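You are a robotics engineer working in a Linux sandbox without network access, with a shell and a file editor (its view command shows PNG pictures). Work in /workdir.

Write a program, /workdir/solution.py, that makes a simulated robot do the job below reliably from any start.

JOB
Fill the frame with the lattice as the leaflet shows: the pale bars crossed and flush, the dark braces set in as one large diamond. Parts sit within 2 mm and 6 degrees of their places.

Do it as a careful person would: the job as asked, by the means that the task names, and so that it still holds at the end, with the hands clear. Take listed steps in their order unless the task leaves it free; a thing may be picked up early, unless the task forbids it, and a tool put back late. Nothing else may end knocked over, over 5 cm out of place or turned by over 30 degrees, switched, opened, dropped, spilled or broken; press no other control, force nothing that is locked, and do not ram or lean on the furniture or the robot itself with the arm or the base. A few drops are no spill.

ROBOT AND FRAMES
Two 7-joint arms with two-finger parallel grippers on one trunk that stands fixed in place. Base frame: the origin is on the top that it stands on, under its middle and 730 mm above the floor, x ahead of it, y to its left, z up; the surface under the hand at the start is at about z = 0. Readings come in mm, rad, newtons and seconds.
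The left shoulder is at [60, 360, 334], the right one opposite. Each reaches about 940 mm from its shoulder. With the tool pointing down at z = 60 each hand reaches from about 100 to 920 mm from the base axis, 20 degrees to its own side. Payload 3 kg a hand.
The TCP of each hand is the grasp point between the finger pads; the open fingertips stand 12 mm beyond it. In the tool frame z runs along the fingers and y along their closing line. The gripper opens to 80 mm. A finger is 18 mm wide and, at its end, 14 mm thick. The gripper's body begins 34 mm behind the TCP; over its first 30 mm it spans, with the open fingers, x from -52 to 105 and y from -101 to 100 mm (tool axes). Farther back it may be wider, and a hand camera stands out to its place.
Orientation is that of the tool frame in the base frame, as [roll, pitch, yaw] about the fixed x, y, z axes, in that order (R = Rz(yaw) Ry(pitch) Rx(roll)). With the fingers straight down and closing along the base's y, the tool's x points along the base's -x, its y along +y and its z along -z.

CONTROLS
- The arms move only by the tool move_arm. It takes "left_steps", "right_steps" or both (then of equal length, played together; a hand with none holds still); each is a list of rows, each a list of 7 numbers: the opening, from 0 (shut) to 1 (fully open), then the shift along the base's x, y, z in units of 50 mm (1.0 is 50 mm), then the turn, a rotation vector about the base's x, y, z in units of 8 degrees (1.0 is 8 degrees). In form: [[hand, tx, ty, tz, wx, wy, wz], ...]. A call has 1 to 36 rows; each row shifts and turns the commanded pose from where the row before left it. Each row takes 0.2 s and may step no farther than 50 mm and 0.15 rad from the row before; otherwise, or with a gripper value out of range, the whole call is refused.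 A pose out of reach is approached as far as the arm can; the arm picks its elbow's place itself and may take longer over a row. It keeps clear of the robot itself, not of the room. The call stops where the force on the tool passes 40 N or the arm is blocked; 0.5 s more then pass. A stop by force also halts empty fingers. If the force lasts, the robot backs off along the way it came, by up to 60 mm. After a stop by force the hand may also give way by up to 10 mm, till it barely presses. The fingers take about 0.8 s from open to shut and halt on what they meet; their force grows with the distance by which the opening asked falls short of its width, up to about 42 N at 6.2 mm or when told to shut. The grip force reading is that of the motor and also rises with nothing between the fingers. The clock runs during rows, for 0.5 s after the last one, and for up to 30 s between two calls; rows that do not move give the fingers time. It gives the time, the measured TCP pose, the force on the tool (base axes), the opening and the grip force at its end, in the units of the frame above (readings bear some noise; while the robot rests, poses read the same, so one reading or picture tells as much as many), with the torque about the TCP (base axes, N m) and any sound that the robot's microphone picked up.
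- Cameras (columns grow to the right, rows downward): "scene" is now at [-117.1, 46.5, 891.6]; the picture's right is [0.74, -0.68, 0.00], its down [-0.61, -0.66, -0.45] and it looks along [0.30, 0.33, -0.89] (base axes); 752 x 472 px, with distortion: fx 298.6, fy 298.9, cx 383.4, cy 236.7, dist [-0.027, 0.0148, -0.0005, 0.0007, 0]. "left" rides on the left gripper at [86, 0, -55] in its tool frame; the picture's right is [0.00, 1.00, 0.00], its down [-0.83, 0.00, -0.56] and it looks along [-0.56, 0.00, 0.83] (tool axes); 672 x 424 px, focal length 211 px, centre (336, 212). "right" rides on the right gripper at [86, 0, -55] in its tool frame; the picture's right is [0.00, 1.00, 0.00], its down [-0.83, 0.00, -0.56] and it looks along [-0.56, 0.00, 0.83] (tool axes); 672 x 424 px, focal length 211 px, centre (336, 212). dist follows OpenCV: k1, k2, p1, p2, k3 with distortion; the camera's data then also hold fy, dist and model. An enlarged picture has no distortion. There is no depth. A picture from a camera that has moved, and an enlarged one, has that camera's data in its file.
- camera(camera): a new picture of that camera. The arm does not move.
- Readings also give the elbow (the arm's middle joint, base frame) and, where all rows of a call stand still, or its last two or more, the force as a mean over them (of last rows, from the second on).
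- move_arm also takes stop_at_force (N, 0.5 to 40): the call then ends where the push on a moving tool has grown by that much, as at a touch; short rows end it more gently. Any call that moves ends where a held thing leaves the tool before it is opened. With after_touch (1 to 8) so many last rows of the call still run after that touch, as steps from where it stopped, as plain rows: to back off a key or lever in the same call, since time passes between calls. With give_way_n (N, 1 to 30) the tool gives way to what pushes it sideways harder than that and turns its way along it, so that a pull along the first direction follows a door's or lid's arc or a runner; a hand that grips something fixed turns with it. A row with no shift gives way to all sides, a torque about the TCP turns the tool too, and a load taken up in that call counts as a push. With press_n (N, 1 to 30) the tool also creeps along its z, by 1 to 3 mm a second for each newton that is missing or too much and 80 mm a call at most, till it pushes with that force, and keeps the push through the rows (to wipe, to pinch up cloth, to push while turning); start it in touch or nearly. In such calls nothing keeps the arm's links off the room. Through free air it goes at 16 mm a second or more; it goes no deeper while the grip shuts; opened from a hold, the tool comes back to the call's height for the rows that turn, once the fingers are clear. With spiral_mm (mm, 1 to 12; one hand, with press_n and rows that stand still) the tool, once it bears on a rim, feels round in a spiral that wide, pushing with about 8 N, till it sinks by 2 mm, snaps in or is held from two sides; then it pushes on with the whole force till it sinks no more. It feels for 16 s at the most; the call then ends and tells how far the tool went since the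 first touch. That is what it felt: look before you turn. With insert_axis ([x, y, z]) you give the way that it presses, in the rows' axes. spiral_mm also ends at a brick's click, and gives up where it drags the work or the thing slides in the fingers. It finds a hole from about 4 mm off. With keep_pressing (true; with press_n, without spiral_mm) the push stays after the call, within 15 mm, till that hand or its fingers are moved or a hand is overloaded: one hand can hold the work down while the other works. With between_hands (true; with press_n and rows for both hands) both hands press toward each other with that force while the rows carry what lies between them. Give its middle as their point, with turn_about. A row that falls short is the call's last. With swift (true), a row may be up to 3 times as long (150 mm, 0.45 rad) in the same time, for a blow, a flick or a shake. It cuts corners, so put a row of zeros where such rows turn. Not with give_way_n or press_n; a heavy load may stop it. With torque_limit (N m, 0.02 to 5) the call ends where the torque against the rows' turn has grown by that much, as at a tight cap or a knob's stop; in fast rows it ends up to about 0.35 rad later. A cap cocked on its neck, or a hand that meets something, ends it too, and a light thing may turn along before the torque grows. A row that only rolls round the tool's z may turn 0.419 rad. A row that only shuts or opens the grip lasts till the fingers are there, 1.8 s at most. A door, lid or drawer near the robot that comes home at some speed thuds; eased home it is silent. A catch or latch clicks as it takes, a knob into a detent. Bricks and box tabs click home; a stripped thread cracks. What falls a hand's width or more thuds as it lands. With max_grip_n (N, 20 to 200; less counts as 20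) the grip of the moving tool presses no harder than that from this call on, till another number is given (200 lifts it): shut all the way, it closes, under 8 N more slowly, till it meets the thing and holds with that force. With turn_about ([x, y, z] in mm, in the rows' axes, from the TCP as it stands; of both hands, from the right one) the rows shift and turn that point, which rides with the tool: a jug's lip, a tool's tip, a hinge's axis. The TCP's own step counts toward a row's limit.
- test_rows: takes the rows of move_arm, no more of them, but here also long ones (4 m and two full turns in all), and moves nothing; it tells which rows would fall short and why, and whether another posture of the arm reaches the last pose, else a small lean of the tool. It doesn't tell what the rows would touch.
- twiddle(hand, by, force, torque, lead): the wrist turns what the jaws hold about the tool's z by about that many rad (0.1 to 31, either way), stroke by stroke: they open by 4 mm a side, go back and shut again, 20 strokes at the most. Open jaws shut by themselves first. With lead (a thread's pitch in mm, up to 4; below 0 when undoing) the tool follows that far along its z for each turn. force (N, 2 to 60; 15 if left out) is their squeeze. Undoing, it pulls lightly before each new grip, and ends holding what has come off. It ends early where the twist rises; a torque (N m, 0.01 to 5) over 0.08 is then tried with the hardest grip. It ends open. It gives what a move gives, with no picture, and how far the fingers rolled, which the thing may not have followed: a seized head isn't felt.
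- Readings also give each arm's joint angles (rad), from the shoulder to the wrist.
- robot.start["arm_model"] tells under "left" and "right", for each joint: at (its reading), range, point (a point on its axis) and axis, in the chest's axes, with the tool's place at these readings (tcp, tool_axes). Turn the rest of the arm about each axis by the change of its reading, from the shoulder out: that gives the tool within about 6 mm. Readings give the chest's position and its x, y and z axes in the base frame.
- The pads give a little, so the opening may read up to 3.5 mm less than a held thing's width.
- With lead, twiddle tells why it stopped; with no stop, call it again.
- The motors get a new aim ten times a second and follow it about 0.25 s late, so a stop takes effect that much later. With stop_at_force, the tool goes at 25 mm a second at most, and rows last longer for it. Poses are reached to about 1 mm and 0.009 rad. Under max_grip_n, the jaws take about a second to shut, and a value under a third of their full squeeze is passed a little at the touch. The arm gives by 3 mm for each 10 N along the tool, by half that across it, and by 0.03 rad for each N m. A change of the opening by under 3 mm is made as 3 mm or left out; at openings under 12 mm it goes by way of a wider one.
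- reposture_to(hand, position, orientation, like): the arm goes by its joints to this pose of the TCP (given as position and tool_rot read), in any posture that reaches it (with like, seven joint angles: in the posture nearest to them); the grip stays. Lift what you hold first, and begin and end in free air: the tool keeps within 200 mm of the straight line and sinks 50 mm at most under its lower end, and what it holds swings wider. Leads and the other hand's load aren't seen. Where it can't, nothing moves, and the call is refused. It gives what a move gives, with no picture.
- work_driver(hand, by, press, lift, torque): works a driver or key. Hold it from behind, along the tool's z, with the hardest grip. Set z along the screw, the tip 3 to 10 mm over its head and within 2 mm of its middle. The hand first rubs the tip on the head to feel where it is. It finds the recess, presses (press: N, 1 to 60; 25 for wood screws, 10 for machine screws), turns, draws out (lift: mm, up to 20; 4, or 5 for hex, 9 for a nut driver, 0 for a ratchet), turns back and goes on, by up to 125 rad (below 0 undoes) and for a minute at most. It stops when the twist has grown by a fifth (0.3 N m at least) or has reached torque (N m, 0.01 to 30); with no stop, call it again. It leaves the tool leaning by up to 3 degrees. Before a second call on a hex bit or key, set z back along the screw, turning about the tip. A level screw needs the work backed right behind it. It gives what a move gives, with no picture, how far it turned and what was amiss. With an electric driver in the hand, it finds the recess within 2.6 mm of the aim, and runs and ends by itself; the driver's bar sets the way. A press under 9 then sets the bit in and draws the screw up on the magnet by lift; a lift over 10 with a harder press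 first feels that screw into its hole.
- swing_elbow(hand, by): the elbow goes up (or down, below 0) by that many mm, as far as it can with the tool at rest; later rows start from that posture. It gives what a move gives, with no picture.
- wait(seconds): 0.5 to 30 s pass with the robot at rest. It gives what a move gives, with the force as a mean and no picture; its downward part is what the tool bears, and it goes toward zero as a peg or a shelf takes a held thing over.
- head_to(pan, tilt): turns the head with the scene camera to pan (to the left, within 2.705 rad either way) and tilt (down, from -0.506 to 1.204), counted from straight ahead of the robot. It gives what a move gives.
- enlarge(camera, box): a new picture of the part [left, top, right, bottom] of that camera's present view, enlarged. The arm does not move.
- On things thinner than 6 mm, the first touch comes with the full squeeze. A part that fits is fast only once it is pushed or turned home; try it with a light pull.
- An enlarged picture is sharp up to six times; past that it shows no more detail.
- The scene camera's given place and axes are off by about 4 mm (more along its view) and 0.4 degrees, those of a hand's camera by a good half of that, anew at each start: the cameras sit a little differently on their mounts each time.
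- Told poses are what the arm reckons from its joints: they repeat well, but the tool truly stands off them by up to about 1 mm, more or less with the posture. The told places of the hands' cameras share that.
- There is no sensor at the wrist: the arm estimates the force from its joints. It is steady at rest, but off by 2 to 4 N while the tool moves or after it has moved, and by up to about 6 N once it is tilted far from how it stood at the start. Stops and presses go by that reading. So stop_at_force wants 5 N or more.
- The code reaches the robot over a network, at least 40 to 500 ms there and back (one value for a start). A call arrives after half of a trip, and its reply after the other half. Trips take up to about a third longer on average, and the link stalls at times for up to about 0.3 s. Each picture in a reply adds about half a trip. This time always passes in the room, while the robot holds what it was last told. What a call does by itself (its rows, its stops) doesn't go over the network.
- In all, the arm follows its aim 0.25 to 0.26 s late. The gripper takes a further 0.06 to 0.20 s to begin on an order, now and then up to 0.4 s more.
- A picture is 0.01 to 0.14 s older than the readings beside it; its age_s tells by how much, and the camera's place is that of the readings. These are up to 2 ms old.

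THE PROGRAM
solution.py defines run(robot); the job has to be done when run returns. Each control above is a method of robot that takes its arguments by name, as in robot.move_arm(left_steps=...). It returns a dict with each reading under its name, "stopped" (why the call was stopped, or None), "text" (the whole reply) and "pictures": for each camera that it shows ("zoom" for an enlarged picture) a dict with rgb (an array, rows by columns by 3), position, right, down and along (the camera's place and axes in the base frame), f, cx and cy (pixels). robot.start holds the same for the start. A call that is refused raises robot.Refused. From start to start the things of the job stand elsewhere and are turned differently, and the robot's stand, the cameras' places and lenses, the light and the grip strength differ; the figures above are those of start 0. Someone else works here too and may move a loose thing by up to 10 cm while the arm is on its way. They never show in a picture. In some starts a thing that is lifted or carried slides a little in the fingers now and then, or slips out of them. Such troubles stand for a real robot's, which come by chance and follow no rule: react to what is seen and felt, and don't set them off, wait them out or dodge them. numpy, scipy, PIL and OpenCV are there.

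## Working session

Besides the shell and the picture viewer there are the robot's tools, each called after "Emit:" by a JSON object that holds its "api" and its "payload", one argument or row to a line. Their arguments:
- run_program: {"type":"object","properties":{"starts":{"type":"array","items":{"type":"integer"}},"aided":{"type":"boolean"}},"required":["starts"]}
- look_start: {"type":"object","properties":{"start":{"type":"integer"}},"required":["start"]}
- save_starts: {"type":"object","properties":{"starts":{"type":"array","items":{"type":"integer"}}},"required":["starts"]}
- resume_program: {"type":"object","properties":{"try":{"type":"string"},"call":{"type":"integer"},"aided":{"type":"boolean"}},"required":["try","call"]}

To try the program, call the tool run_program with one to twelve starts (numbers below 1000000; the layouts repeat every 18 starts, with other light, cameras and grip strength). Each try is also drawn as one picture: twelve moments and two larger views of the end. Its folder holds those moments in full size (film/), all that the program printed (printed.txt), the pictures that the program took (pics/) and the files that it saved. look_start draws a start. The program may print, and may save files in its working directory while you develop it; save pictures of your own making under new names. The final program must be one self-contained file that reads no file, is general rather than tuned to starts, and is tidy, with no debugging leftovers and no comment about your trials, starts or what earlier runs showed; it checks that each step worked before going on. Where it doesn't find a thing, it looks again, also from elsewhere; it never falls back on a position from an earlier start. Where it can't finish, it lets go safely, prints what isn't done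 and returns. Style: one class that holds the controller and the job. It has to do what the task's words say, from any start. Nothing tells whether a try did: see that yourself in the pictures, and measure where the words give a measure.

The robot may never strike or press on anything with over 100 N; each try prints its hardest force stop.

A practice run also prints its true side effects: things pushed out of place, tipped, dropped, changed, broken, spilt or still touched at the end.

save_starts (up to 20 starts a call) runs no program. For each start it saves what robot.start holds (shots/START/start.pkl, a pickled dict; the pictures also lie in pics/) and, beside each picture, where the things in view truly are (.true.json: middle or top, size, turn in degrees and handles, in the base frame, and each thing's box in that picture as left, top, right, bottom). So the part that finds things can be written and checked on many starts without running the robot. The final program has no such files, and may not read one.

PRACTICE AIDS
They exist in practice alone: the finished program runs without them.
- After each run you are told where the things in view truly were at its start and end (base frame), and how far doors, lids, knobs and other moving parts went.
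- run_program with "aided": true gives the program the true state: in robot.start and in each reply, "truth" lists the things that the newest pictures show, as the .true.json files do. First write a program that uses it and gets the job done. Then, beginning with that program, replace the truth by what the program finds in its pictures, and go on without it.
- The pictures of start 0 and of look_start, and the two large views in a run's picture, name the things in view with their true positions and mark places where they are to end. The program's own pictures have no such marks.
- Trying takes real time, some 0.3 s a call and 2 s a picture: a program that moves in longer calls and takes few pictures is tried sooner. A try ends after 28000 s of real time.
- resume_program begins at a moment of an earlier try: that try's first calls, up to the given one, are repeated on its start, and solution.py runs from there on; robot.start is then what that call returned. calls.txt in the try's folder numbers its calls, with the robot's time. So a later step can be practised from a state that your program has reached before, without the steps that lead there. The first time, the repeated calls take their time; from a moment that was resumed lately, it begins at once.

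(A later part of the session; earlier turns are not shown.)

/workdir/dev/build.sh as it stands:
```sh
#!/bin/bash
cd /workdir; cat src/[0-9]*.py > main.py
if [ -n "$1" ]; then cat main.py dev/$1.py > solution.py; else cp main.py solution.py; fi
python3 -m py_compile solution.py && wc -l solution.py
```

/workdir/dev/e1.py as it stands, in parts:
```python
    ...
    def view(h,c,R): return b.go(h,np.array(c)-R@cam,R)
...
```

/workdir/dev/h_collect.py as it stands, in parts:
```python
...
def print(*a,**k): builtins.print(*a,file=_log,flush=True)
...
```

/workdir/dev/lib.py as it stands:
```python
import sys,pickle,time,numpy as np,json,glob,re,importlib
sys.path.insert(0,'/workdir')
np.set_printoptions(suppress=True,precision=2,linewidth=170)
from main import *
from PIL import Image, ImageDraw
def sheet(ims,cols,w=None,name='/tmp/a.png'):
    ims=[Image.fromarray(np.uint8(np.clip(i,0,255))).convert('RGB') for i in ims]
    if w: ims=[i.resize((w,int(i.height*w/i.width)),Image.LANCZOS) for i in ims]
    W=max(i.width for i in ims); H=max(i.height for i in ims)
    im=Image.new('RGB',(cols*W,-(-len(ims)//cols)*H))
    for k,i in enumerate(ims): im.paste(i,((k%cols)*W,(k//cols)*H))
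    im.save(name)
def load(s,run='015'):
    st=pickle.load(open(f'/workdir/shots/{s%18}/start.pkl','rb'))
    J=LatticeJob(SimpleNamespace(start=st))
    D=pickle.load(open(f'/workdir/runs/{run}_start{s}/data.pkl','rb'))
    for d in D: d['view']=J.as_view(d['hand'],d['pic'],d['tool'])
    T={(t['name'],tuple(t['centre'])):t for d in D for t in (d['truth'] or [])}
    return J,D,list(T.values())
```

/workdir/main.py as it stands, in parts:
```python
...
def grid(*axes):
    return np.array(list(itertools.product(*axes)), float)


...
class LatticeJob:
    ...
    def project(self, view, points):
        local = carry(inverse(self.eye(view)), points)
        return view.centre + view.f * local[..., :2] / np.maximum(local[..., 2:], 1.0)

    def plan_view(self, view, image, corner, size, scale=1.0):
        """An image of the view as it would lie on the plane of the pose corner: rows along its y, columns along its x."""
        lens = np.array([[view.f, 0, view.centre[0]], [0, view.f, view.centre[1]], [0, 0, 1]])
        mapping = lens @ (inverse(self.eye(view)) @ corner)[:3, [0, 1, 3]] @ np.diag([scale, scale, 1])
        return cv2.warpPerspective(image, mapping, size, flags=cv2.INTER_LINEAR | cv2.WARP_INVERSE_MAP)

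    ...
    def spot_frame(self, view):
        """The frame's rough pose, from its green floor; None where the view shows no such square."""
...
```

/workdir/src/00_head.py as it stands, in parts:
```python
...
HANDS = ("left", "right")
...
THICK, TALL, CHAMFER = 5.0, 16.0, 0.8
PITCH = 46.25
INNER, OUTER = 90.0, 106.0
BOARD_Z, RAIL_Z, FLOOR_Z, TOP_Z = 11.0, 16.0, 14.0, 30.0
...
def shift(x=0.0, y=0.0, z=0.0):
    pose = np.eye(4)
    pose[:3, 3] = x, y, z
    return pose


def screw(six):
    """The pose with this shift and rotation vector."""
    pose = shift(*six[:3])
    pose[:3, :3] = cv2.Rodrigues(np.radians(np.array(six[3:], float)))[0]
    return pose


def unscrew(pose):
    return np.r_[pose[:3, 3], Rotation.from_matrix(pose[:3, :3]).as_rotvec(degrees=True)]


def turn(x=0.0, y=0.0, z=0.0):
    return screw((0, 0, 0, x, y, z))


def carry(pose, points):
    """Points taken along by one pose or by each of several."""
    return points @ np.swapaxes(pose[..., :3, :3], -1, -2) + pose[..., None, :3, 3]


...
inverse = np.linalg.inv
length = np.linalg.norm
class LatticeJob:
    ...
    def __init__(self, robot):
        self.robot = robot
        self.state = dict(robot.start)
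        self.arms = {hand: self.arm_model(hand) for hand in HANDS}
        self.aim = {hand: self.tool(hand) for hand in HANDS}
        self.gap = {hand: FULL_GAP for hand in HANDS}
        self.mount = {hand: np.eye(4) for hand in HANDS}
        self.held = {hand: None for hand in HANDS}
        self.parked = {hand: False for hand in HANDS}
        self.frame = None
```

View /tmp/a.png

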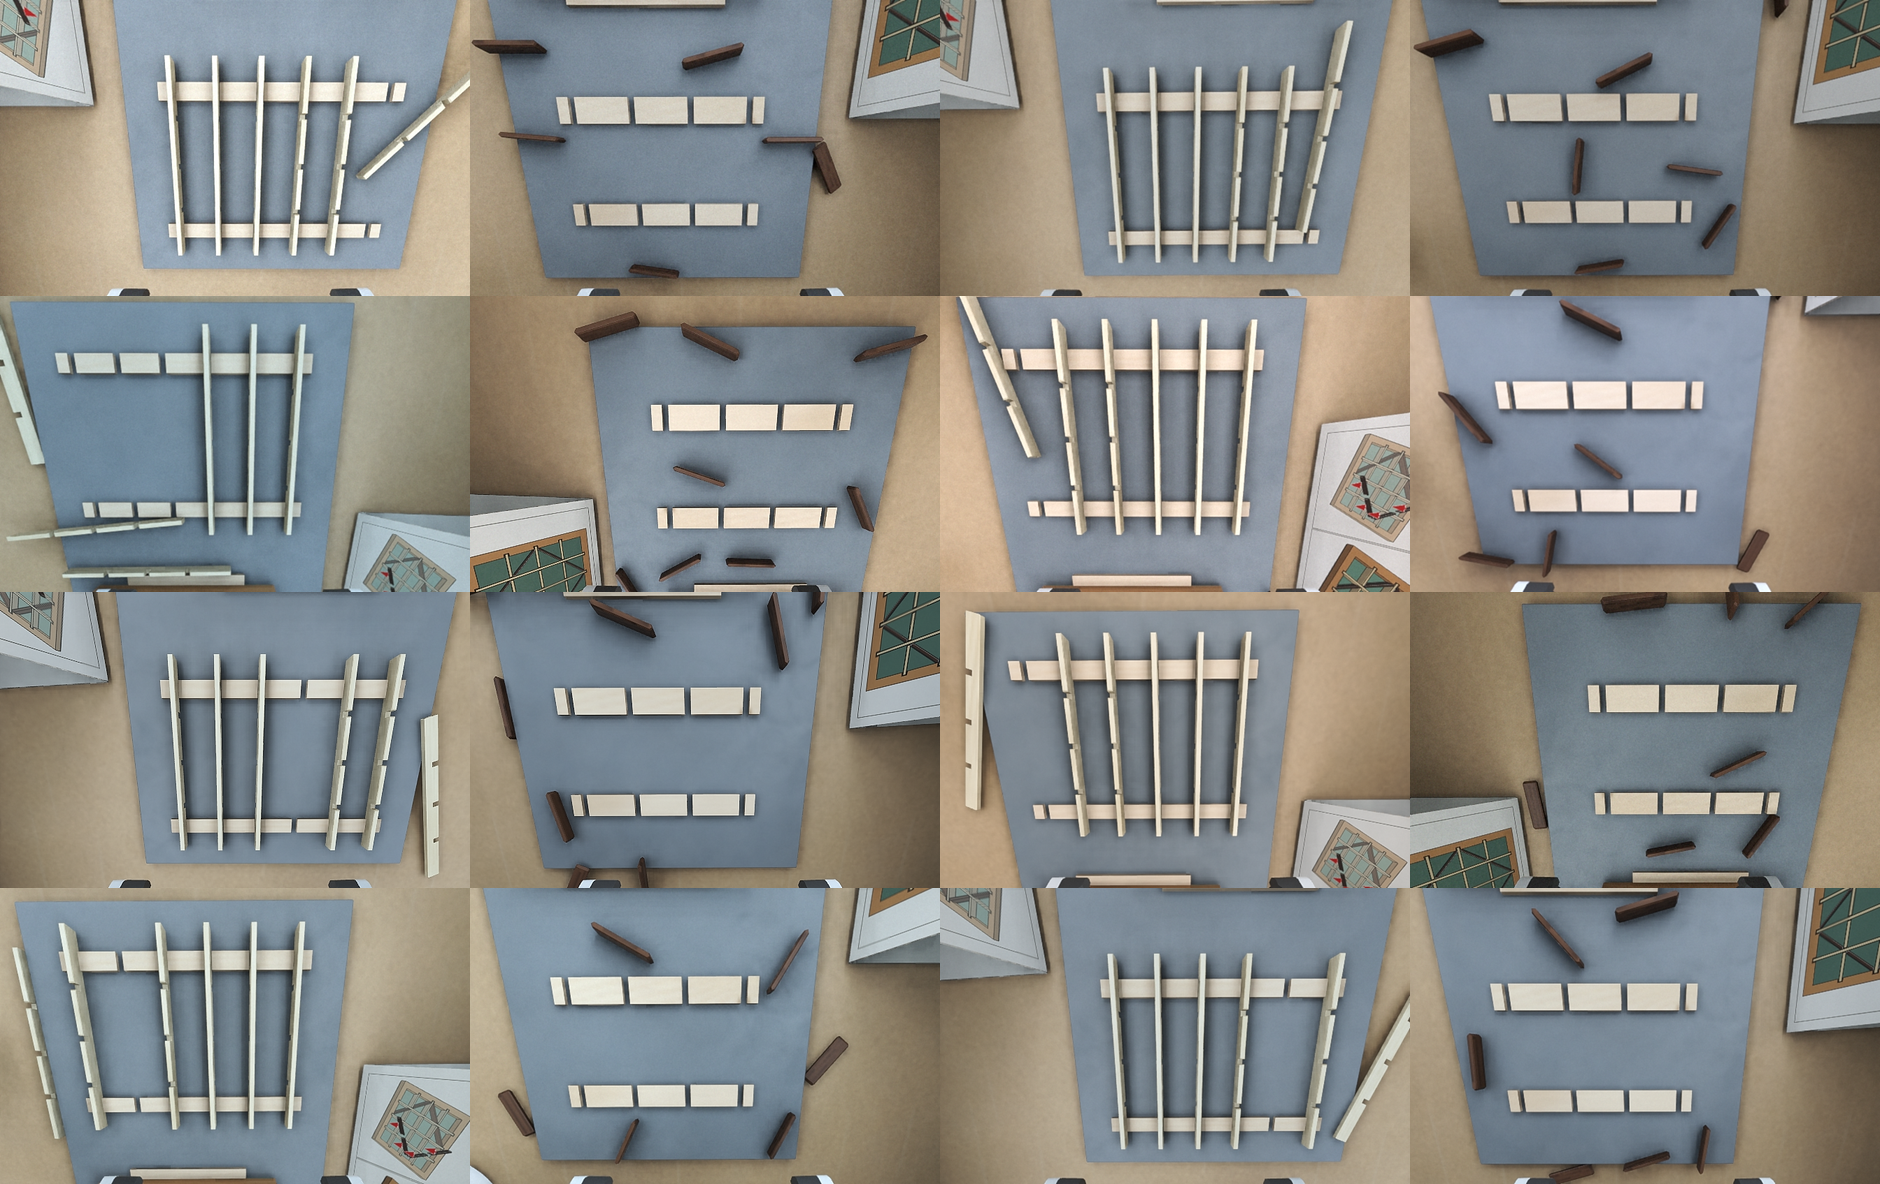

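```bash
cd /workdir; cat > src/40_fit.py <<'E'
    # ------------------------------------------------------------- model fitting

    def trace(self, view, field, pose, points, along, inside, reach):
        """Find a model's edges in a picture: where field rises towards their inner side, within reach pixels.

        Gives the model points that met an edge, the edges' normals and places, and their steepness.
        """
        at, ahead, within = (self.project(view, carry(pose, p)) for p in (points, points + along, points + inside))
        normal = (ahead - at)[:, ::-1] * [1, -1]
        normal *= (np.sign(np.sum(normal * (within - at), axis=1)) / (length(normal, axis=1) + 1e-9))[:, None]
        steps = np.arange(-reach - 2, reach + 2.1, 0.5)
        probes = np.float32(at[:, None] + steps[:, None] * normal[:, None])
        profile = cv2.remap(field, probes[..., 0], probes[..., 1], cv2.INTER_LINEAR, borderValue=math.nan)
        slope = ndimage.gaussian_filter1d(profile, 1.6, axis=1, order=1, mode="nearest") * 2
        seen = np.isfinite(slope).all(axis=1)
        slope = np.nan_to_num(slope)
        best = 4 + np.argmax((slope * (1 - 0.5 * (steps / (reach + 2)) ** 2))[:, 4:-4], axis=1)
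        before, peak, after = (slope[np.arange(len(at)), best + k] for k in (-1, 0, 1))
        offset = steps[best] + np.clip(0.25 * (after - before) / np.maximum(2 * peak - before - after, 1e-6), -0.5, 0.5)
        place = np.sum(normal * at, axis=1) + offset
        return SimpleNamespace(view=view, points=points[seen], normal=normal[seen], place=place[seen], steep=peak[seen])

    @staticmethod
    def settle(state, spread, traces, in_camera, slack):
        """Adjust state, expected within spread of zero, till the model's edges lie on the traced ones.

        in_camera(state, view) is the model's pose in a camera. Also gives each edge point's miss in pixels.
        """
        def misses(trial):
            local = [carry(in_camera(trial, t.view), t.points) for t in traces]
            return np.concatenate([np.sum((t.view.centre + t.view.f * p[:, :2] / p[:, 2:]) * t.normal, axis=1) - t.place
                                   for t, p in zip(traces, local)])

        trust = np.concatenate([t.trust for t in traces])
        miss = misses(state)
        slope = np.array([misses(state + nudge) - miss for nudge in np.eye(len(state)) * 0.01]).T * 100
        prior, step = np.diag(np.array(spread, float) ** -2), np.zeros(len(state))
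        for width in slack * np.array([2.0, 1.0, 0.5, 0.3, 0.3]):
            weight = trust / (1 + ((miss + slope @ step) / width) ** 2) ** 2
            step = -np.linalg.solve(slope.T * weight @ slope + prior, slope.T @ (weight * miss) + prior @ state)
        return state + step, miss + slope @ step

    def floor_edges(self, view, frame):
        """Points on the outlines of the green floor that the view sees in each empty cell."""
        eye = (inverse(frame) @ self.eye(view))[:3, 3]
        points, along, inside = [], [], []
        for low, high in self.open_cells():
            thrown = [eye[:2] + (corner - eye[:2]) * (eye[2] - FLOOR_Z) / (eye[2] - TOP_Z + 0.4) for corner in (low, high)]
            seen = np.maximum(low, thrown[0]), np.minimum(high, thrown[1])
            if (seen[1] - seen[0]).min() < 8:
                continue
            for axis, side in itertools.product((0, 1), (0, 1)):
                edge = np.zeros((max(2, int((seen[1] - seen[0])[1 - axis] / 3)), 3))
                edge[:, 1 - axis] = np.linspace(seen[0][1 - axis] + 3, seen[1][1 - axis] - 3, len(edge))
                edge[:, axis], edge[:, 2] = seen[side][axis], FLOOR_Z
                if seen[side][axis] == thrown[side][axis]:
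                    edge = eye + (edge - eye) * (eye[2] - TOP_Z + 0.4) / (eye[2] - FLOOR_Z)
                points.append(edge)
                along.append(np.tile(np.eye(3)[1 - axis], (len(edge), 1)))
                inside.append(np.tile(np.eye(3)[axis] * (1 - 2 * side), (len(edge), 1)))
        return [np.concatenate(rows or [np.zeros((0, 3))]) for rows in (points, along, inside)]

    def open_cells(self):
        """The lower and upper corners of the cells between the bars that are in, without those that have a brace."""
        walls = [[-INNER - THICK / 2, INNER + THICK / 2] for _ in range(2)]
        for place in self.places:
            if place.done and place.kind == "bar":
                across = int(abs(place.pose[0, 0]) > 0.5)
                walls[across].append(place.pose[across, 3])
        braces = [place.pose[:2, 3] for place in self.places if place.done and place.kind == "brace"]
        for xs, ys in itertools.product(*(itertools.pairwise(sorted(wall)) for wall in walls)):
            low, high = np.array([xs[0], ys[0]]) + THICK / 2, np.array([xs[1], ys[1]]) - THICK / 2
            if not any((low < brace).all() and (brace < high).all() for brace in braces):
                yield low, high

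    def trace_floor(self, view, frame, reach):
        field = cv2.GaussianBlur(np.log(view.rgb[..., 1] / view.rgb[..., 0]), (0, 0), 0.8)
        found = self.trace(view, field, frame, *self.floor_edges(view, frame), reach)
        found.trust = np.clip(found.steep / 0.03 - 0.5, 0, 1)
        return found

    def fit_frame(self, view, frame, spread=(5, 5, 1.5, 0.3, 0.3, 2), reaches=(24, 12, 6, 3)):
        """The frame's pose as this view has it; None where its floor is not there."""
        state = np.zeros(6)
        for reach in reaches:
            found = self.trace_floor(view, frame @ screw(state), reach)
            if found.trust.sum() < 20:
                return None
            state, miss = self.settle(state, spread, [found], lambda s, v: inverse(self.eye(v)) @ frame @ screw(s), reach)
        return frame @ screw(state) if np.sum(found.trust * (np.abs(miss) < 2.5)) > 0.35 * len(miss) else None

    def fit_mount(self, views):
        """Find how a hand's camera sits on its mount, from views of the frame with the wrist turned differently."""
        hand, frame, state = views[0].hand, self.frame, np.zeros(12)
        for reach in (20, 10, 5, 3):
            found = [self.trace_floor(view, frame @ screw(state[:6]), reach) for view in views]
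            state, miss = self.settle(state, (8, 8, 0.05, 0.05, 0.05, 2, 2, 2, 2, 0.25, 0.25, 0.25), found,
                                      lambda s, v: inverse(v.told @ screw(s[6:])) @ frame @ screw(s[:6]), reach)
            self.mount[hand] = screw(state[6:])
        self.frame = frame @ shift(*state[:2]) @ turn(z=state[5])
        return state, miss

E
python3 - <<'E'
s=open('/workdir/src/00_head.py').read()
s=s.replace("""        self.frame = None

""","""        self.frame = None
        self.places = self.leaflet()

    @staticmethod
    def leaflet():
        \"\"\"The parts' places in the frame, numbered by the leaflet's steps.\"\"\"
        def place(step, kind, x, y, yaw, flip=0):
            pose = shift(x * PITCH, y * PITCH, FLOOR_Z + TALL / 2) @ turn(z=yaw) @ turn(x=flip)
            return SimpleNamespace(step=step, kind=kind, pose=pose, done=False)

        places = [place(2, "bar", k, 0, 90) for k in (0, 1, -1)] + [place(3, "bar", 0, k, 0, 180) for k in (0, 1, -1)]
        for step, side in ((4, 1), (5, -1)):
            places += [place(step, "brace", x, y * side, -math.copysign(45, x * side))
                       for x, y in ((1.5, 0.5), (0.5, 1.5), (-0.5, 1.5), (-1.5, 0.5))]
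        return places

""")
open('/workdir/src/00_head.py','w').write(s)
E
dev/build.sh; python3 - <<'E'
exec(open('/workdir/dev/lib.py').read())
for s in (0,1,2,5,7,11,14,15,16):
    J,D,T=load(s)
    J.frame=J.spot_frame(D[0]['view'])
    f=J.fit_frame(D[0]['view'],J.frame,reaches=(6,3,2)); print(s,'rough',unscrew(J.frame),'wide',unscrew(f))
    for h in HANDS:
        V=[d['view'] for d in D if d['tag']=='cal' and d['hand']==h]
        t=time.time(); st,miss=J.fit_mount(V)
        print('   ',h,unscrew(J.frame)[[0,1,5]],st[2:5],'mount',st[6:],'rms',np.std(miss[abs(miss)<2]).round(2),(abs(miss)<2).mean().round(2),round(time.time()-t,2))
        print('        single:',[unscrew(inverse(J.frame)@J.fit_frame(v,J.frame))[[0,1,2,5]].round(1).tolist() for v in V])
E
```

```text
415 solution.py
0 rough [340. 406.   0.   0.   0.   0.] wide [340.04 404.29  -0.39   0.2    0.03   0.12]
    left [342.37 399.96  -0.01] [ 0.    0.02 -0.05] mount [-1.61  1.16  0.84 -0.14 -0.11 -0.01] rms 0.39 0.95 0.03
        single: [[-0.1, -0.0, -0.0, 0.0], [0.1, -0.0, -0.1, -0.0], [-0.5, 0.2, 0.3, 0.0], [0.1, -0.0, 0.1, -0.0]]
    right [343.49 400.12  -0.05] [-0.    0.02  0.03] mount [-0.05  1.45 -2.    0.23  0.01  0.01] rms 0.35 0.95 0.03
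        single: [[-0.1, -0.1, 0.2, 0.1], [-0.1, 0.2, 0.0, 0.0], [0.0, 0.0, -0.0, 0.0], [0.1, -0.1, -0.2, -0.0]]
1 rough [293. 350.   0.   0.   0.   0.] wide [293.1  348.67  -1.56   0.08  -0.07   0.31]
    left [293.37 349.15   0.29] [-0.    0.   -0.14] mount [ 1.83  1.16 -0.47  0.24  0.06  0.  ] rms 0.47 0.96 0.03
        single: [[-0.2, 0.0, 0.1, 0.0], [-0.1, 0.0, -0.1, 0.0], [0.0, 0.2, 0.7, -0.0], [-0.2, -0.0, -0.2, -0.1]]
    right [292.65 350.04   0.25] [0.   0.02 0.01] mount [ 2.86 -2.2   3.99  0.02 -0.09 -0.18] rms 0.4 0.94 0.03
        single: [[-0.0, 0.1, 0.3, 0.0], [-0.0, 0.2, -0.3, -0.0], [0.1, -0.2, -0.3, -0.0], [-0.2, 0.1, 0.0, 0.0]]
2 rough [342.  -6.   0.   0.   0.   0.] wide [341.91  -4.95   0.83  -0.    -0.02   0.07]
    left [343.09   0.37   0.07] [ 0.   -0.   -0.01] mount [ 2.   -0.3   2.68 -0.16  0.17  0.04] rms 0.36 0.94 0.03
        single: [[-0.0, -0.2, -0.1, 0.0], [-0.1, 0.1, -0.0, 0.0], [0.1, -0.0, -0.2, -0.0], [0.0, 0.0, 0.4, -0.0]]
    right [342.81   0.62   0.1 ] [-0.   -0.02 -0.03] mount [-0.71 -1.55 -3.79 -0.1   0.02  0.02] rms 0.35 0.95 0.03
        single: [[-0.1, -0.1, 0.3, -0.0], [0.1, 0.2, 0.2, 0.0], [-0.1, -0.1, -0.4, -0.0], [0.1, 0.0, 0.0, 0.0]]
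5 rough [ 338.24 -105.36    0.      0.      0.     -0.94] wide [ 338.55 -103.25    3.42   -0.38   -0.05   -0.1 ]
    left [ 343.34 -100.63   -0.06] [ 0.   -0.01 -0.02] mount [-1.11  1.21  8.35 -0.1   0.02  0.04] rms 0.36 0.95 0.03
        single: [[0.1, 0.0, -0.1, 0.0], [-0.0, -0.0, -0.1, -0.0], [0.1, -0.0, -0.1, 0.0], [-0.1, 0.0, 0.3, -0.0]]
    right [342.12 -99.32  -0.09] [-0.    0.03  0.03] mount [ 1.91  0.59 -1.7  -0.16 -0.09 -0.11] rms 0.36 0.94 0.03
        single: [[-0.0, 0.0, -0.1, -0.0], [0.1, 0.0, -0.1, 0.0], [-0.1, -0.1, -0.0, 0.0], [0.0, 0.1, 0.2, -0.0]]
7 rough [343. 203.   0.   0.   0.   0.] wide [342.47 203.44  -1.06  -0.01   0.04   0.12]
    left [343.1  200.75  -0.02] [-0.   -0.   -0.06] mount [-1.53  0.63 -0.45 -0.13 -0.09  0.05] rms 0.38 0.95 0.04
        single: [[-0.1, -0.2, -0.2, -0.0], [-0.1, 0.0, -0.0, -0.0], [-0.0, 0.2, -0.1, 0.0], [0.2, -0.1, -0.0, 0.0]]
    right [344.15 199.92   0.16] [-0.   -0.   -0.05] mount [ 0.31  0.28 -0.9  -0.09 -0.09 -0.1 ] rms 0.42 0.95 0.04
        single: [[-0.1, 0.0, 0.2, -0.0], [0.1, 0.0, -0.0, 0.0], [-0.2, 0.0, -0.1, -0.0], [0.1, -0.0, -0.2, 0.0]]
11 rough [340.   2.   0.   0.   0.   0.] wide [340.55   1.84  -1.98   0.1    0.01   0.24]
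    left [342.92   0.52   0.13] [-0.   -0.03  0.01] mount [-2.07  2.3   0.35 -0.07 -0.05  0.03] rms 0.36 0.94 0.03
        single: [[0.0, -0.1, -0.2, 0.0], [-0.2, 0.0, 0.0, 0.0], [0.0, 0.1, -0.1, -0.0], [0.1, -0.0, 0.1, -0.0]]
    right [343.39   0.09  -0.03] [0.   0.01 0.01] mount [-1.48  1.57  1.22 -0.2   0.09  0.08] rms 0.34 0.95 0.03
        single: [[0.1, 0.0, 0.1, 0.0], [-0.1, -0.1, -0.1, -0.0], [-0.1, 0.0, 0.0, -0.0], [0.0, 0.1, -0.0, 0.0]]
14 rough [346.   1.   0.   0.   0.   0.] wide [346.52   0.2   -5.05   0.27   0.07   0.04]
    left [342.73  -0.64   0.19] [-0.   -0.04  0.  ] mount [-0.82 -0.72 -7.05  0.02 -0.16 -0.09] rms 0.37 0.96 0.03
        single: [[-0.1, 0.1, -0.3, 0.0], [-0.0, -0.1, 0.1, 0.0], [0.0, 0.2, -0.0, 0.0], [-0.0, -0.3, 0.4, 0.0]]
    right [342.57   0.08  -0.1 ] [ 0.    0.01 -0.01] mount [-0.05 -0.41  1.26 -0.11 -0.19 -0.13] rms 0.37 0.95 0.03
        single: [[0.1, 0.1, 0.2, -0.0], [0.0, -0.1, 0.0, 0.0], [-0.0, -0.2, -0.2, 0.0], [-0.2, 0.2, -0.2, 0.0]]
15 rough [341.  97.   0.   0.   0.   0.] wide [341.05  97.48  -0.83  -0.     0.07   0.12]
    left [342.34 100.12   0.06] [-0.    0.    0.02] mount [ 1.31  0.94 -0.51 -0.15  0.14  0.07] rms 0.31 0.94 0.03
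        single: [[0.0, -0.1, 0.1, 0.0], [-0.0, 0.1, -0.1, -0.0], [0.0, -0.0, -0.0, -0.0], [0.0, 0.0, -0.0, 0.0]]
    right [342.18 101.15   0.32] [0.   0.02 0.01] mount [ 0.21 -2.03  5.94 -0.22 -0.07 -0.04] rms 0.37 0.95 0.04
        single: [[-0.0, -0.0, 0.0, 0.0], [0.0, 0.0, -0.0, 0.0], [0.0, -0.0, 0.1, -0.0], [0.0, -0.0, 0.1, 0.0]]
16 rough [345. 202.   0.   0.   0.   0.] wide [345.06 201.99  -1.71   0.03   0.04   0.  ]
    left [343.68 200.3    0.  ] [-0.    0.01 -0.05] mount [ 1.   -0.72 -0.58 -0.09 -0.16 -0.12] rms 0.35 0.94 0.04
        single: [[-0.2, -0.1, -0.2, -0.0], [0.0, 0.1, -0.1, 0.0], [0.1, 0.0, -0.1, 0.0], [0.0, -0.2, 0.1, -0.0]]
    right [342.68 199.74  -0.27] [-0.    0.04  0.01] mount [ 1.95 -0.27 -3.32 -0.04 -0.27 -0.23] rms 0.46 0.95 0.03
        single: [[0.1, 0.1, 0.0, -0.0], [-0.2, -0.1, 0.1, 0.0], [0.2, 0.0, -0.1, -0.0], [-0.3, -0.1, -0.4, 0.0]]
```

```bash
cd /workdir; sed -i 's/(8, 8, 0.05, 0.05, 0.05, 2, 2, 2, 2, 0.25, 0.25, 0.25)/(8, 8, 0.05, 0.05, 0.05, 2, 2, 2, 5, 0.25, 0.25, 0.25)/' src/40_fit.py; dev/build.sh; cat >> dev/lib.py <<'E'
def calibrated(s,run='015'):
    J,D,T=load(s,run)
    J.frame=J.spot_frame(D[0]['view'])
    for h in HANDS: J.fit_mount([d['view'] for d in D if d['tag']=='cal' and d['hand']==h])
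    return J,D,T
def hullmask(J,v,pose,half,shrink=0):
    P=J.project(v,carry(pose,grid(*[(-a,a) for a in half])))
    m=np.zeros(v.rgb.shape[:2],np.uint8)
    cv2.fillConvexPoly(m,np.int32(cv2.convexHull(np.float32(P))*16),1,shift=4)
    if shrink>0: m=cv2.erode(m,np.ones((2*shrink+1,)*2,np.uint8))
    if shrink<0: m=cv2.dilate(m,np.ones((-2*shrink+1,)*2,np.uint8))
    return m>0
E
python3 - <<'E'
exec(open('/workdir/dev/lib.py').read())
C={k:[] for k in ('brace','bartop','barside','table','board','rail','frame','leaf','floor')}
for s in (0,1,2,5,7,11,14,15,16):
    J,D,T=calibrated(s)
    for d in D:
        if d['tag']!='sur': continue
        v=d['view']; F=J.frame
        rgb=cv2.GaussianBlur(v.rgb,(0,0),0.8)
        anyp=np.zeros(rgb.shape[:2],bool); M={k:anyp.copy() for k in C}
        for t in T:
            if t['name'] not in('notched bar','pointed brace'): continue
            P=shift(*t['centre'])@turn(z=t['yaw'])@turn(x=t['tilt'] if t['tilt'] in(0,90,180) else 0); L=t['size'][0]/2
            anyp|=hullmask(J,v,P,(L+3,12 if t['tilt'] not in (0,180) else 4,10),-2)
            if t['tilt'] not in (0,90,180): continue
            m=hullmask(J,v,P,(L-3,2.5,8),2)
            if 'brace' in t['name']: M['brace']|=m
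            else:
                top=hullmask(J,v,shift(0,0,8 if t['tilt']!=90 else 2.5)@P,(L-3,2.5,0) if t['tilt']!=90 else (L-3,0,8),0)
                M['bartop']|=top&m; M['barside']|=m&~top
        board=hullmask(J,v,F@shift(12,0,11),(155,390,0))
        rails=np.zeros_like(board)
        for y in(-310,-202): M['rail']|=hullmask(J,v,F@shift(7,y,16),(100,12,0),2); rails|=hullmask(J,v,F@shift(7,y,14),(108,14,3),-2)
        for y in(200,340): rails|=hullmask(J,v,F@shift(12,y,14),(125,12,3),-2)
        fr=hullmask(J,v,F@shift(0,0,20),(140,122,10),-2)
        M['board']=hullmask(J,v,F@shift(12,0,11),(153,388,0))&~rails&~fr&~anyp
        M['table']=hullmask(J,v,F@shift(-10,0,0),(195,450,0))&~hullmask(J,v,F@shift(12,0,5),(157,392,6))&~anyp
        M['frame']=hullmask(J,v,F@shift(0,0,21),(105,105,9),2)&~hullmask(J,v,F@shift(0,0,14),(92,92,0))&~anyp
        M['floor']=hullmask(J,v,F@shift(0,0,14),(75,75,0))
        M['rail']&=~anyp
        lg=np.log(rgb); ref=np.median(lg[M['board']],axis=0); lg=lg-ref
        ft=np.dstack([lg[...,0]-lg[...,1],lg[...,2]-lg[...,1],lg[...,1]])
        for k in C:
            m=M[k]; m[400:]=False; x=ft[m]
            if len(x): C[k].append(x[np.random.randint(len(x),size=min(len(x),600))])
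cols=dict(brace=(0,0,0),bartop=(255,0,0),barside=(255,0,255),table=(200,160,60),board=(60,90,255),rail=(0,200,200),frame=(255,130,0),floor=(0,170,0))
im=np.full((800,1600,3),255,np.uint8)
for k,c in cols.items():
    x=np.concatenate(C[k]); print(k,len(x),np.percentile(x,[2,10,50,90,98],axis=0).T.round(2).tolist())
    x=x[np.random.randint(len(x),size=6000)]
    for (a,b,ox) in((0,1,0),(0,2,800)):
        u=np.int32((x[:,a]+0.4)/1.2*800).clip(0,799)+ox; w=np.int32(((0.2-x[:,b])/1.1 if b==1 else (1-x[:,b])/3)*800).clip(0,799)
        im[w,u]=c
Image.fromarray(im).save('/tmp/a.png')
E
```

```text
415 solution.py
brace 23775 [[0.09, 0.27, 0.34, 0.4, 0.42], [-0.31, -0.28, -0.22, -0.15, -0.04], [-1.69, -1.5, -0.85, -0.48, -0.34]]
bartop 16810 [[0.08, 0.09, 0.11, 0.13, 0.16], [-0.25, -0.19, -0.15, -0.12, -0.1], [-0.13, 0.16, 0.46, 0.51, 0.54]]
barside 16820 [[0.05, 0.11, 0.14, 0.17, 0.21], [-0.31, -0.28, -0.23, -0.18, -0.09], [-0.52, -0.33, -0.07, 0.19, 0.33]]
table 37800 [[0.18, 0.19, 0.21, 0.23, 0.25], [-0.32, -0.3, -0.26, -0.24, -0.22], [-0.21, -0.01, 0.13, 0.22, 0.26]]
board 37800 [[-0.02, -0.01, 0.0, 0.01, 0.02], [-0.02, -0.01, -0.0, 0.01, 0.01], [-0.37, -0.14, 0.0, 0.07, 0.1]]
rail 16200 [[0.01, 0.08, 0.15, 0.17, 0.18], [-0.2, -0.18, -0.16, -0.07, 0.0], [-0.71, -0.22, 0.43, 0.47, 0.5]]
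frame 16200 [[0.19, 0.21, 0.25, 0.29, 0.34], [-0.45, -0.41, -0.31, -0.28, -0.26], [-0.76, -0.26, 0.28, 0.37, 0.4]]
floor 16200 [[-0.19, -0.18, -0.17, -0.15, -0.15], [-0.12, -0.12, -0.11, -0.1, -0.09], [0.17, 0.22, 0.3, 0.38, 0.39]]
```

View /tmp/a.png

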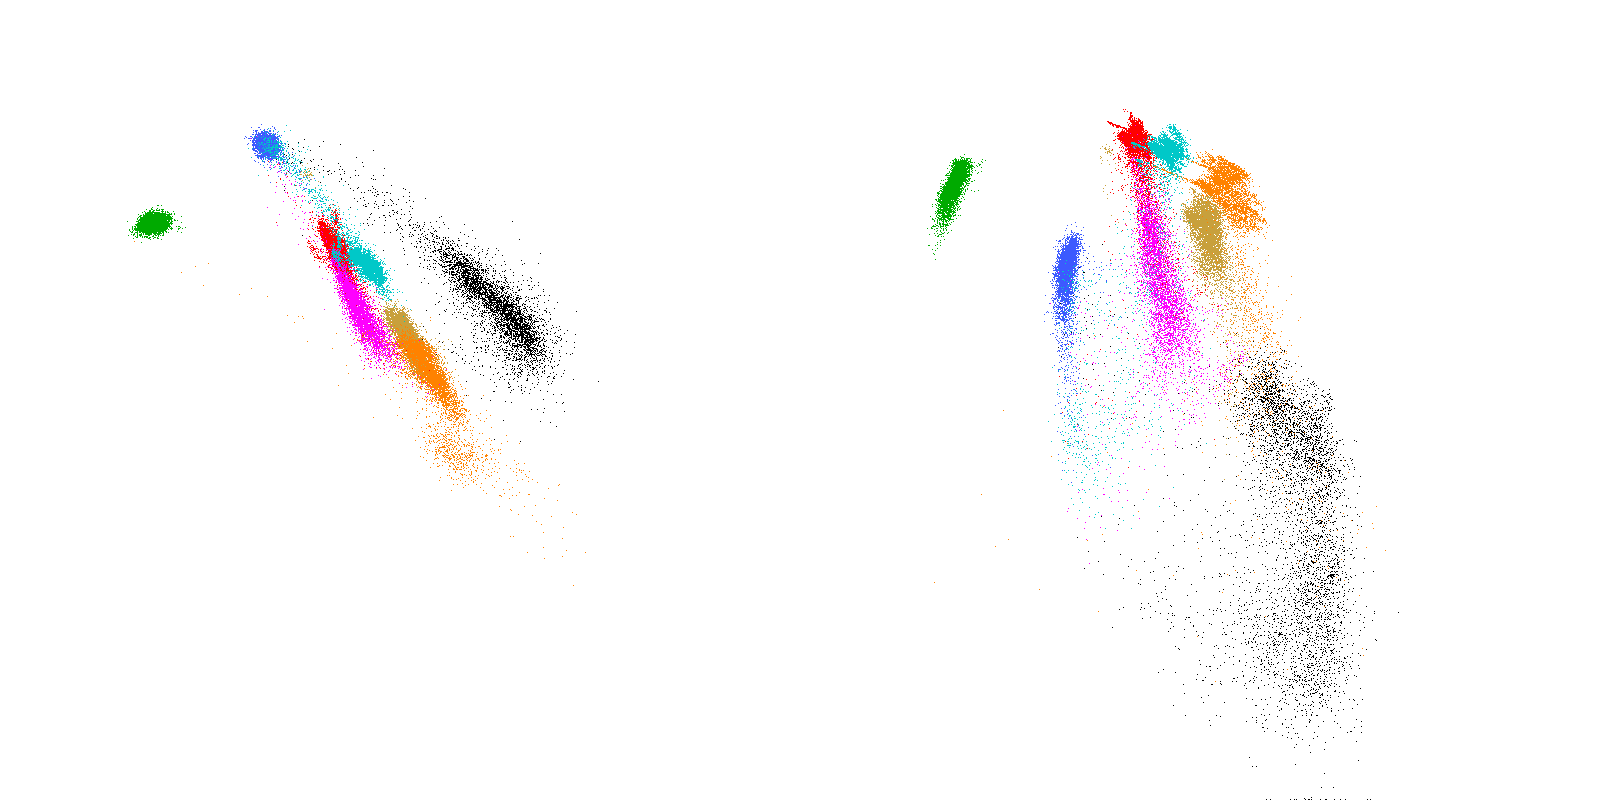

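```bash
cd /workdir; python3 - <<'E'
exec(open('/workdir/dev/lib.py').read())
def sig(x): return 1/(1+np.exp(-np.clip(x,-30,30)))
ims=[]
for s,k in ((2,3),(14,0),(11,5),(7,1)):
    J,D,T=calibrated(s)
    S=[d for d in D if d['tag']=='sur']
    for h in HANDS:
        refs=[]
        for d in D:
            if d['hand']!=h: continue
            v=d['view']; F=J.frame; lg=np.log(cv2.GaussianBlur(v.rgb,(0,0),0.8))
            m=hullmask(J,v,F@shift(12,0,11),(150,385,0))&~hullmask(J,v,F@shift(0,0,20),(140,122,10),-2)
            x=lg[m]; x=x[(x[:,2]-x[:,0])>np.percentile(x[:,2]-x[:,0],40)]
            d['ref']=np.median(x,axis=0); refs.append([d['ref'][0]-d['ref'][1],d['ref'][2]-d['ref'][1],d['ref'][1],np.median(lg[...,1])])
        print(s,h,np.array(refs).T.round(2).tolist())
    d=S[k]; v=d['view']; lg=np.log(cv2.GaussianBlur(v.rgb,(0,0),0.8))-d['ref']
    u,w,l=lg[...,0]-lg[...,1],lg[...,2]-lg[...,1],lg[...,1]
    br=sig(np.minimum(20*(u+w)+8*u-3*l-4.2,(u-0.12)*25))
    bt=sig(np.minimum.reduce([(l-0.27)*20,(0.175-u)*80,(u-0.03)*60]))
    ims+=[v.rgb,np.dstack([br,bt,bt])*255]
sheet(ims,4,470)
E
```

```text
2 left [[-0.1899999976158142, -0.20000000298023224, -0.20000000298023224, -0.1899999976158142, -0.20000000298023224, -0.20000000298023224, -0.20000000298023224, -0.1899999976158142, -0.20000000298023224, -0.20000000298023224], [0.11999999731779099, 0.12999999523162842, 0.12999999523162842, 0.11999999731779099, 0.12999999523162842, 0.12999999523162842, 0.12999999523162842, 0.11999999731779099, 0.12999999523162842, 0.12999999523162842], [5.079999923706055, 4.920000076293945, 4.940000057220459, 4.929999828338623, 4.920000076293945, 4.900000095367432, 4.920000076293945, 4.96999979019165, 4.929999828338623, 4.880000114440918], [5.179999828338623, 5.03000020980835, 5.070000171661377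, 5.050000190734863, 5.010000228881836, 5.03000020980835, 5.090000152587891, 5.039999961853027, 4.96999979019165, 4.980000019073486]]
2 right [[-0.10000000149011612, -0.10000000149011612, -0.10000000149011612, -0.10999999940395355, -0.10999999940395355, -0.10000000149011612], [0.07999999821186066, 0.07999999821186066, 0.07999999821186066, 0.07999999821186066, 0.09000000357627869, 0.07999999821186066], [5.010000228881836, 4.920000076293945, 5.090000152587891, 4.980000019073486, 4.929999828338623, 5.070000171661377], [5.099999904632568, 5.059999942779541, 5.199999809265137, 5.090000152587891, 4.929999828338623, 5.099999904632568]]
14 left [[-0.10000000149011612, -0.10999999940395355, -0.10999999940395355, -0.10999999940395355, -0.10999999940395355, -0.11999999731779099, -0.10999999940395355, -0.10999999940395355, -0.10999999940395355, -0.10999999940395355], [0.07999999821186066, 0.07999999821186066, 0.09000000357627869, 0.07999999821186066, 0.07999999821186066, 0.09000000357627869, 0.09000000357627869, 0.07999999821186066, 0.07999999821186066, 0.07999999821186066], [5.079999923706055, 4.980000019073486, 4.900000095367432, 4.989999771118164, 5.010000228881836, 4.909999847412109, 4.920000076293945, 5.010000228881836, 4.949999809265137, 4.949999809265137], [5.170000076293945, 5.059999942779541, 4.980000019073486, 5.070000171661377, 5.070000171661377, 5.03000020980835, 5.0, 5.070000171661377, 5.039999961853027, 5.090000152587891]]
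14 right [[-0.09000000357627869, -0.09000000357627869, -0.10000000149011612, -0.10000000149011612, -0.10000000149011612, -0.10000000149011612], [0.07000000029802322, 0.07000000029802322, 0.07000000029802322, 0.07000000029802322, 0.07000000029802322, 0.07000000029802322], [4.940000057220459, 5.050000190734863, 4.960000038146973, 5.0, 4.880000114440918, 4.920000076293945], [5.010000228881836, 5.139999866485596, 5.050000190734863, 5.079999923706055, 4.880000114440918, 4.949999809265137]]
11 left [[-0.07000000029802322, -0.07999999821186066, -0.07999999821186066, -0.07000000029802322, -0.07000000029802322, -0.07999999821186066, -0.07000000029802322, -0.07000000029802322, -0.07999999821186066, -0.07999999821186066], [0.05999999865889549, 0.07000000029802322, 0.07000000029802322, 0.05999999865889549, 0.05999999865889549, 0.07000000029802322, 0.05999999865889549, 0.05999999865889549, 0.05999999865889549, 0.05999999865889549], [4.960000038146973, 4.840000152587891, 4.960000038146973, 4.880000114440918, 4.989999771118164, 4.860000133514404, 4.900000095367432, 4.980000019073486, 4.909999847412109, 4.849999904632568], [5.079999923706055, 4.960000038146973, 5.050000190734863, 4.96999979019165, 5.059999942779541, 4.989999771118164, 4.989999771118164, 5.03000020980835, 4.989999771118164, 4.989999771118164]]
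11 right [[-0.10999999940395355, -0.10999999940395355, -0.10999999940395355, -0.10999999940395355, -0.11999999731779099, -0.10999999940395355], [0.05999999865889549, 0.05999999865889549, 0.05999999865889549, 0.05999999865889549, 0.07000000029802322, 0.05999999865889549], [4.889999866485596, 4.960000038146973, 4.880000114440918, 4.929999828338623, 4.809999942779541, 4.809999942779541], [4.989999771118164, 5.070000171661377, 4.989999771118164, 5.019999980926514, 4.820000171661377, 4.829999923706055]]
7 left [[-0.11999999731779099, -0.12999999523162842, -0.12999999523162842, -0.12999999523162842, -0.12999999523162842, -0.12999999523162842, -0.12999999523162842, -0.12999999523162842, -0.11999999731779099, -0.11999999731779099, -0.11999999731779099, -0.11999999731779099], [0.10000000149011612, 0.10000000149011612, 0.10000000149011612, 0.10000000149011612, 0.10000000149011612, 0.10000000149011612, 0.10000000149011612, 0.10999999940395355, 0.10000000149011612, 0.10000000149011612, 0.10000000149011612, 0.09000000357627869], [4.940000057220459, 4.940000057220459, 4.920000076293945, 4.880000114440918, 4.940000057220459, 4.920000076293945, 4.880000114440918, 4.820000171661377, 5.0, 5.0, 4.940000057220459, 4.980000019073486], [5.03000020980835, 5.03000020980835, 5.03000020980835, 5.0, 5.019999980926514, 4.960000038146973, 4.900000095367432, 4.940000057220459, 5.039999961853027, 5.050000190734863, 4.96999979019165, 5.110000133514404]]
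7 right [[-0.05999999865889549, -0.05000000074505806, -0.05999999865889549, -0.05999999865889549], [0.05999999865889549, 0.05999999865889549, 0.05999999865889549, 0.05999999865889549], [4.900000095367432, 4.789999961853027, 4.949999809265137, 4.909999847412109], [4.980000019073486, 4.909999847412109, 5.039999961853027, 5.019999980926514]]
```

View /tmp/a.png

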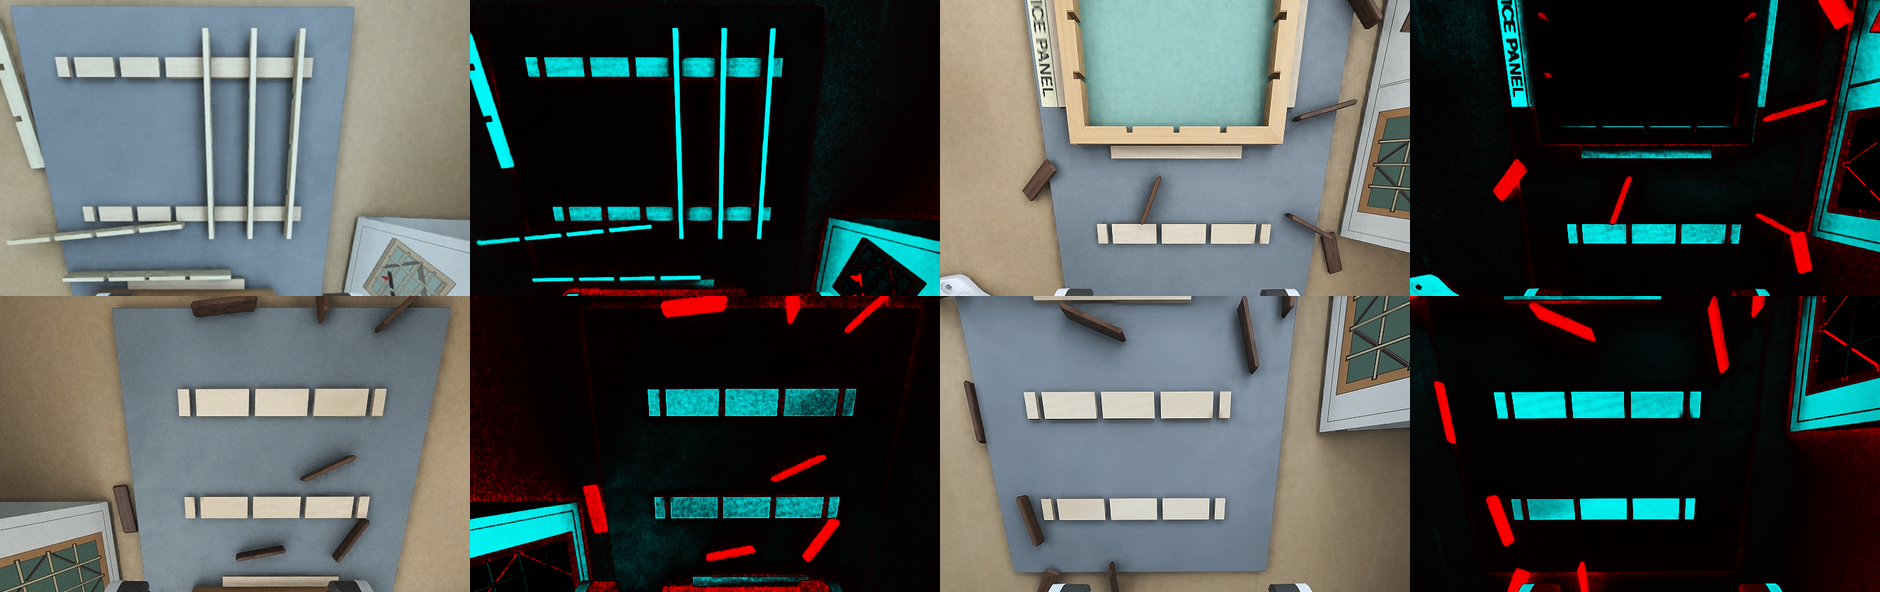

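```bash
cd /workdir; python3 - <<'E'
exec(open('/workdir/dev/lib.py').read())
J,D,T=calibrated(14)
S=[d['view'] for d in D if d['tag']=='sur']
sc=0.5; size=(int(460/sc),int(900/sc)); corner=J.frame@shift(-200,-450,16)
best=np.zeros(size[::-1]+(3,),np.float32); w=np.full(size[::-1],1e9)
ys,xs=np.mgrid[:size[1],:size[0]]*sc
for v in S:
    im=J.plan_view(v,v.rgb[:262],corner,size,sc); e=(inverse(corner)@J.eye(v))[:3,3]
    d=np.hypot(xs-e[0],ys-e[1]); m=(im[...,0]>0)&(d<w); best[m]=im[m]; w[m]=d[m]
im=Image.fromarray(np.uint8(best.clip(0,255).transpose(1,0,2))); dr=ImageDraw.Draw(im)
for x in range(-200,260,20): dr.line([(0,(x+200)/sc),(8,(x+200)/sc)],fill='red'); dr.text((10,(x+200)/sc-5),str(x),fill='red')
for y in range(-440,450,20): dr.line([((y+450)/sc,0),((y+450)/sc,8)],fill='red'); dr.text(((y+450)/sc-8,10),str(y),fill='red')
def box(x0,x1,y0,y1): dr.rectangle([(y0+450)/sc,(x0+200)/sc,(y1+450)/sc,(x1+200)/sc],outline='blue')
box(-143,167,-390,390)
for y in(-310,-202): box(-97,111,y-12,y+12)
for y in(200,340): box(-107,131,y-8,y+8)
box(-117,-107,-64,64);box(107,117,-64,64);box(-64,64,107,117);box(-64,64,-117,-107)
im.save('/tmp/a.png')
E
```

```text
(no output)
```

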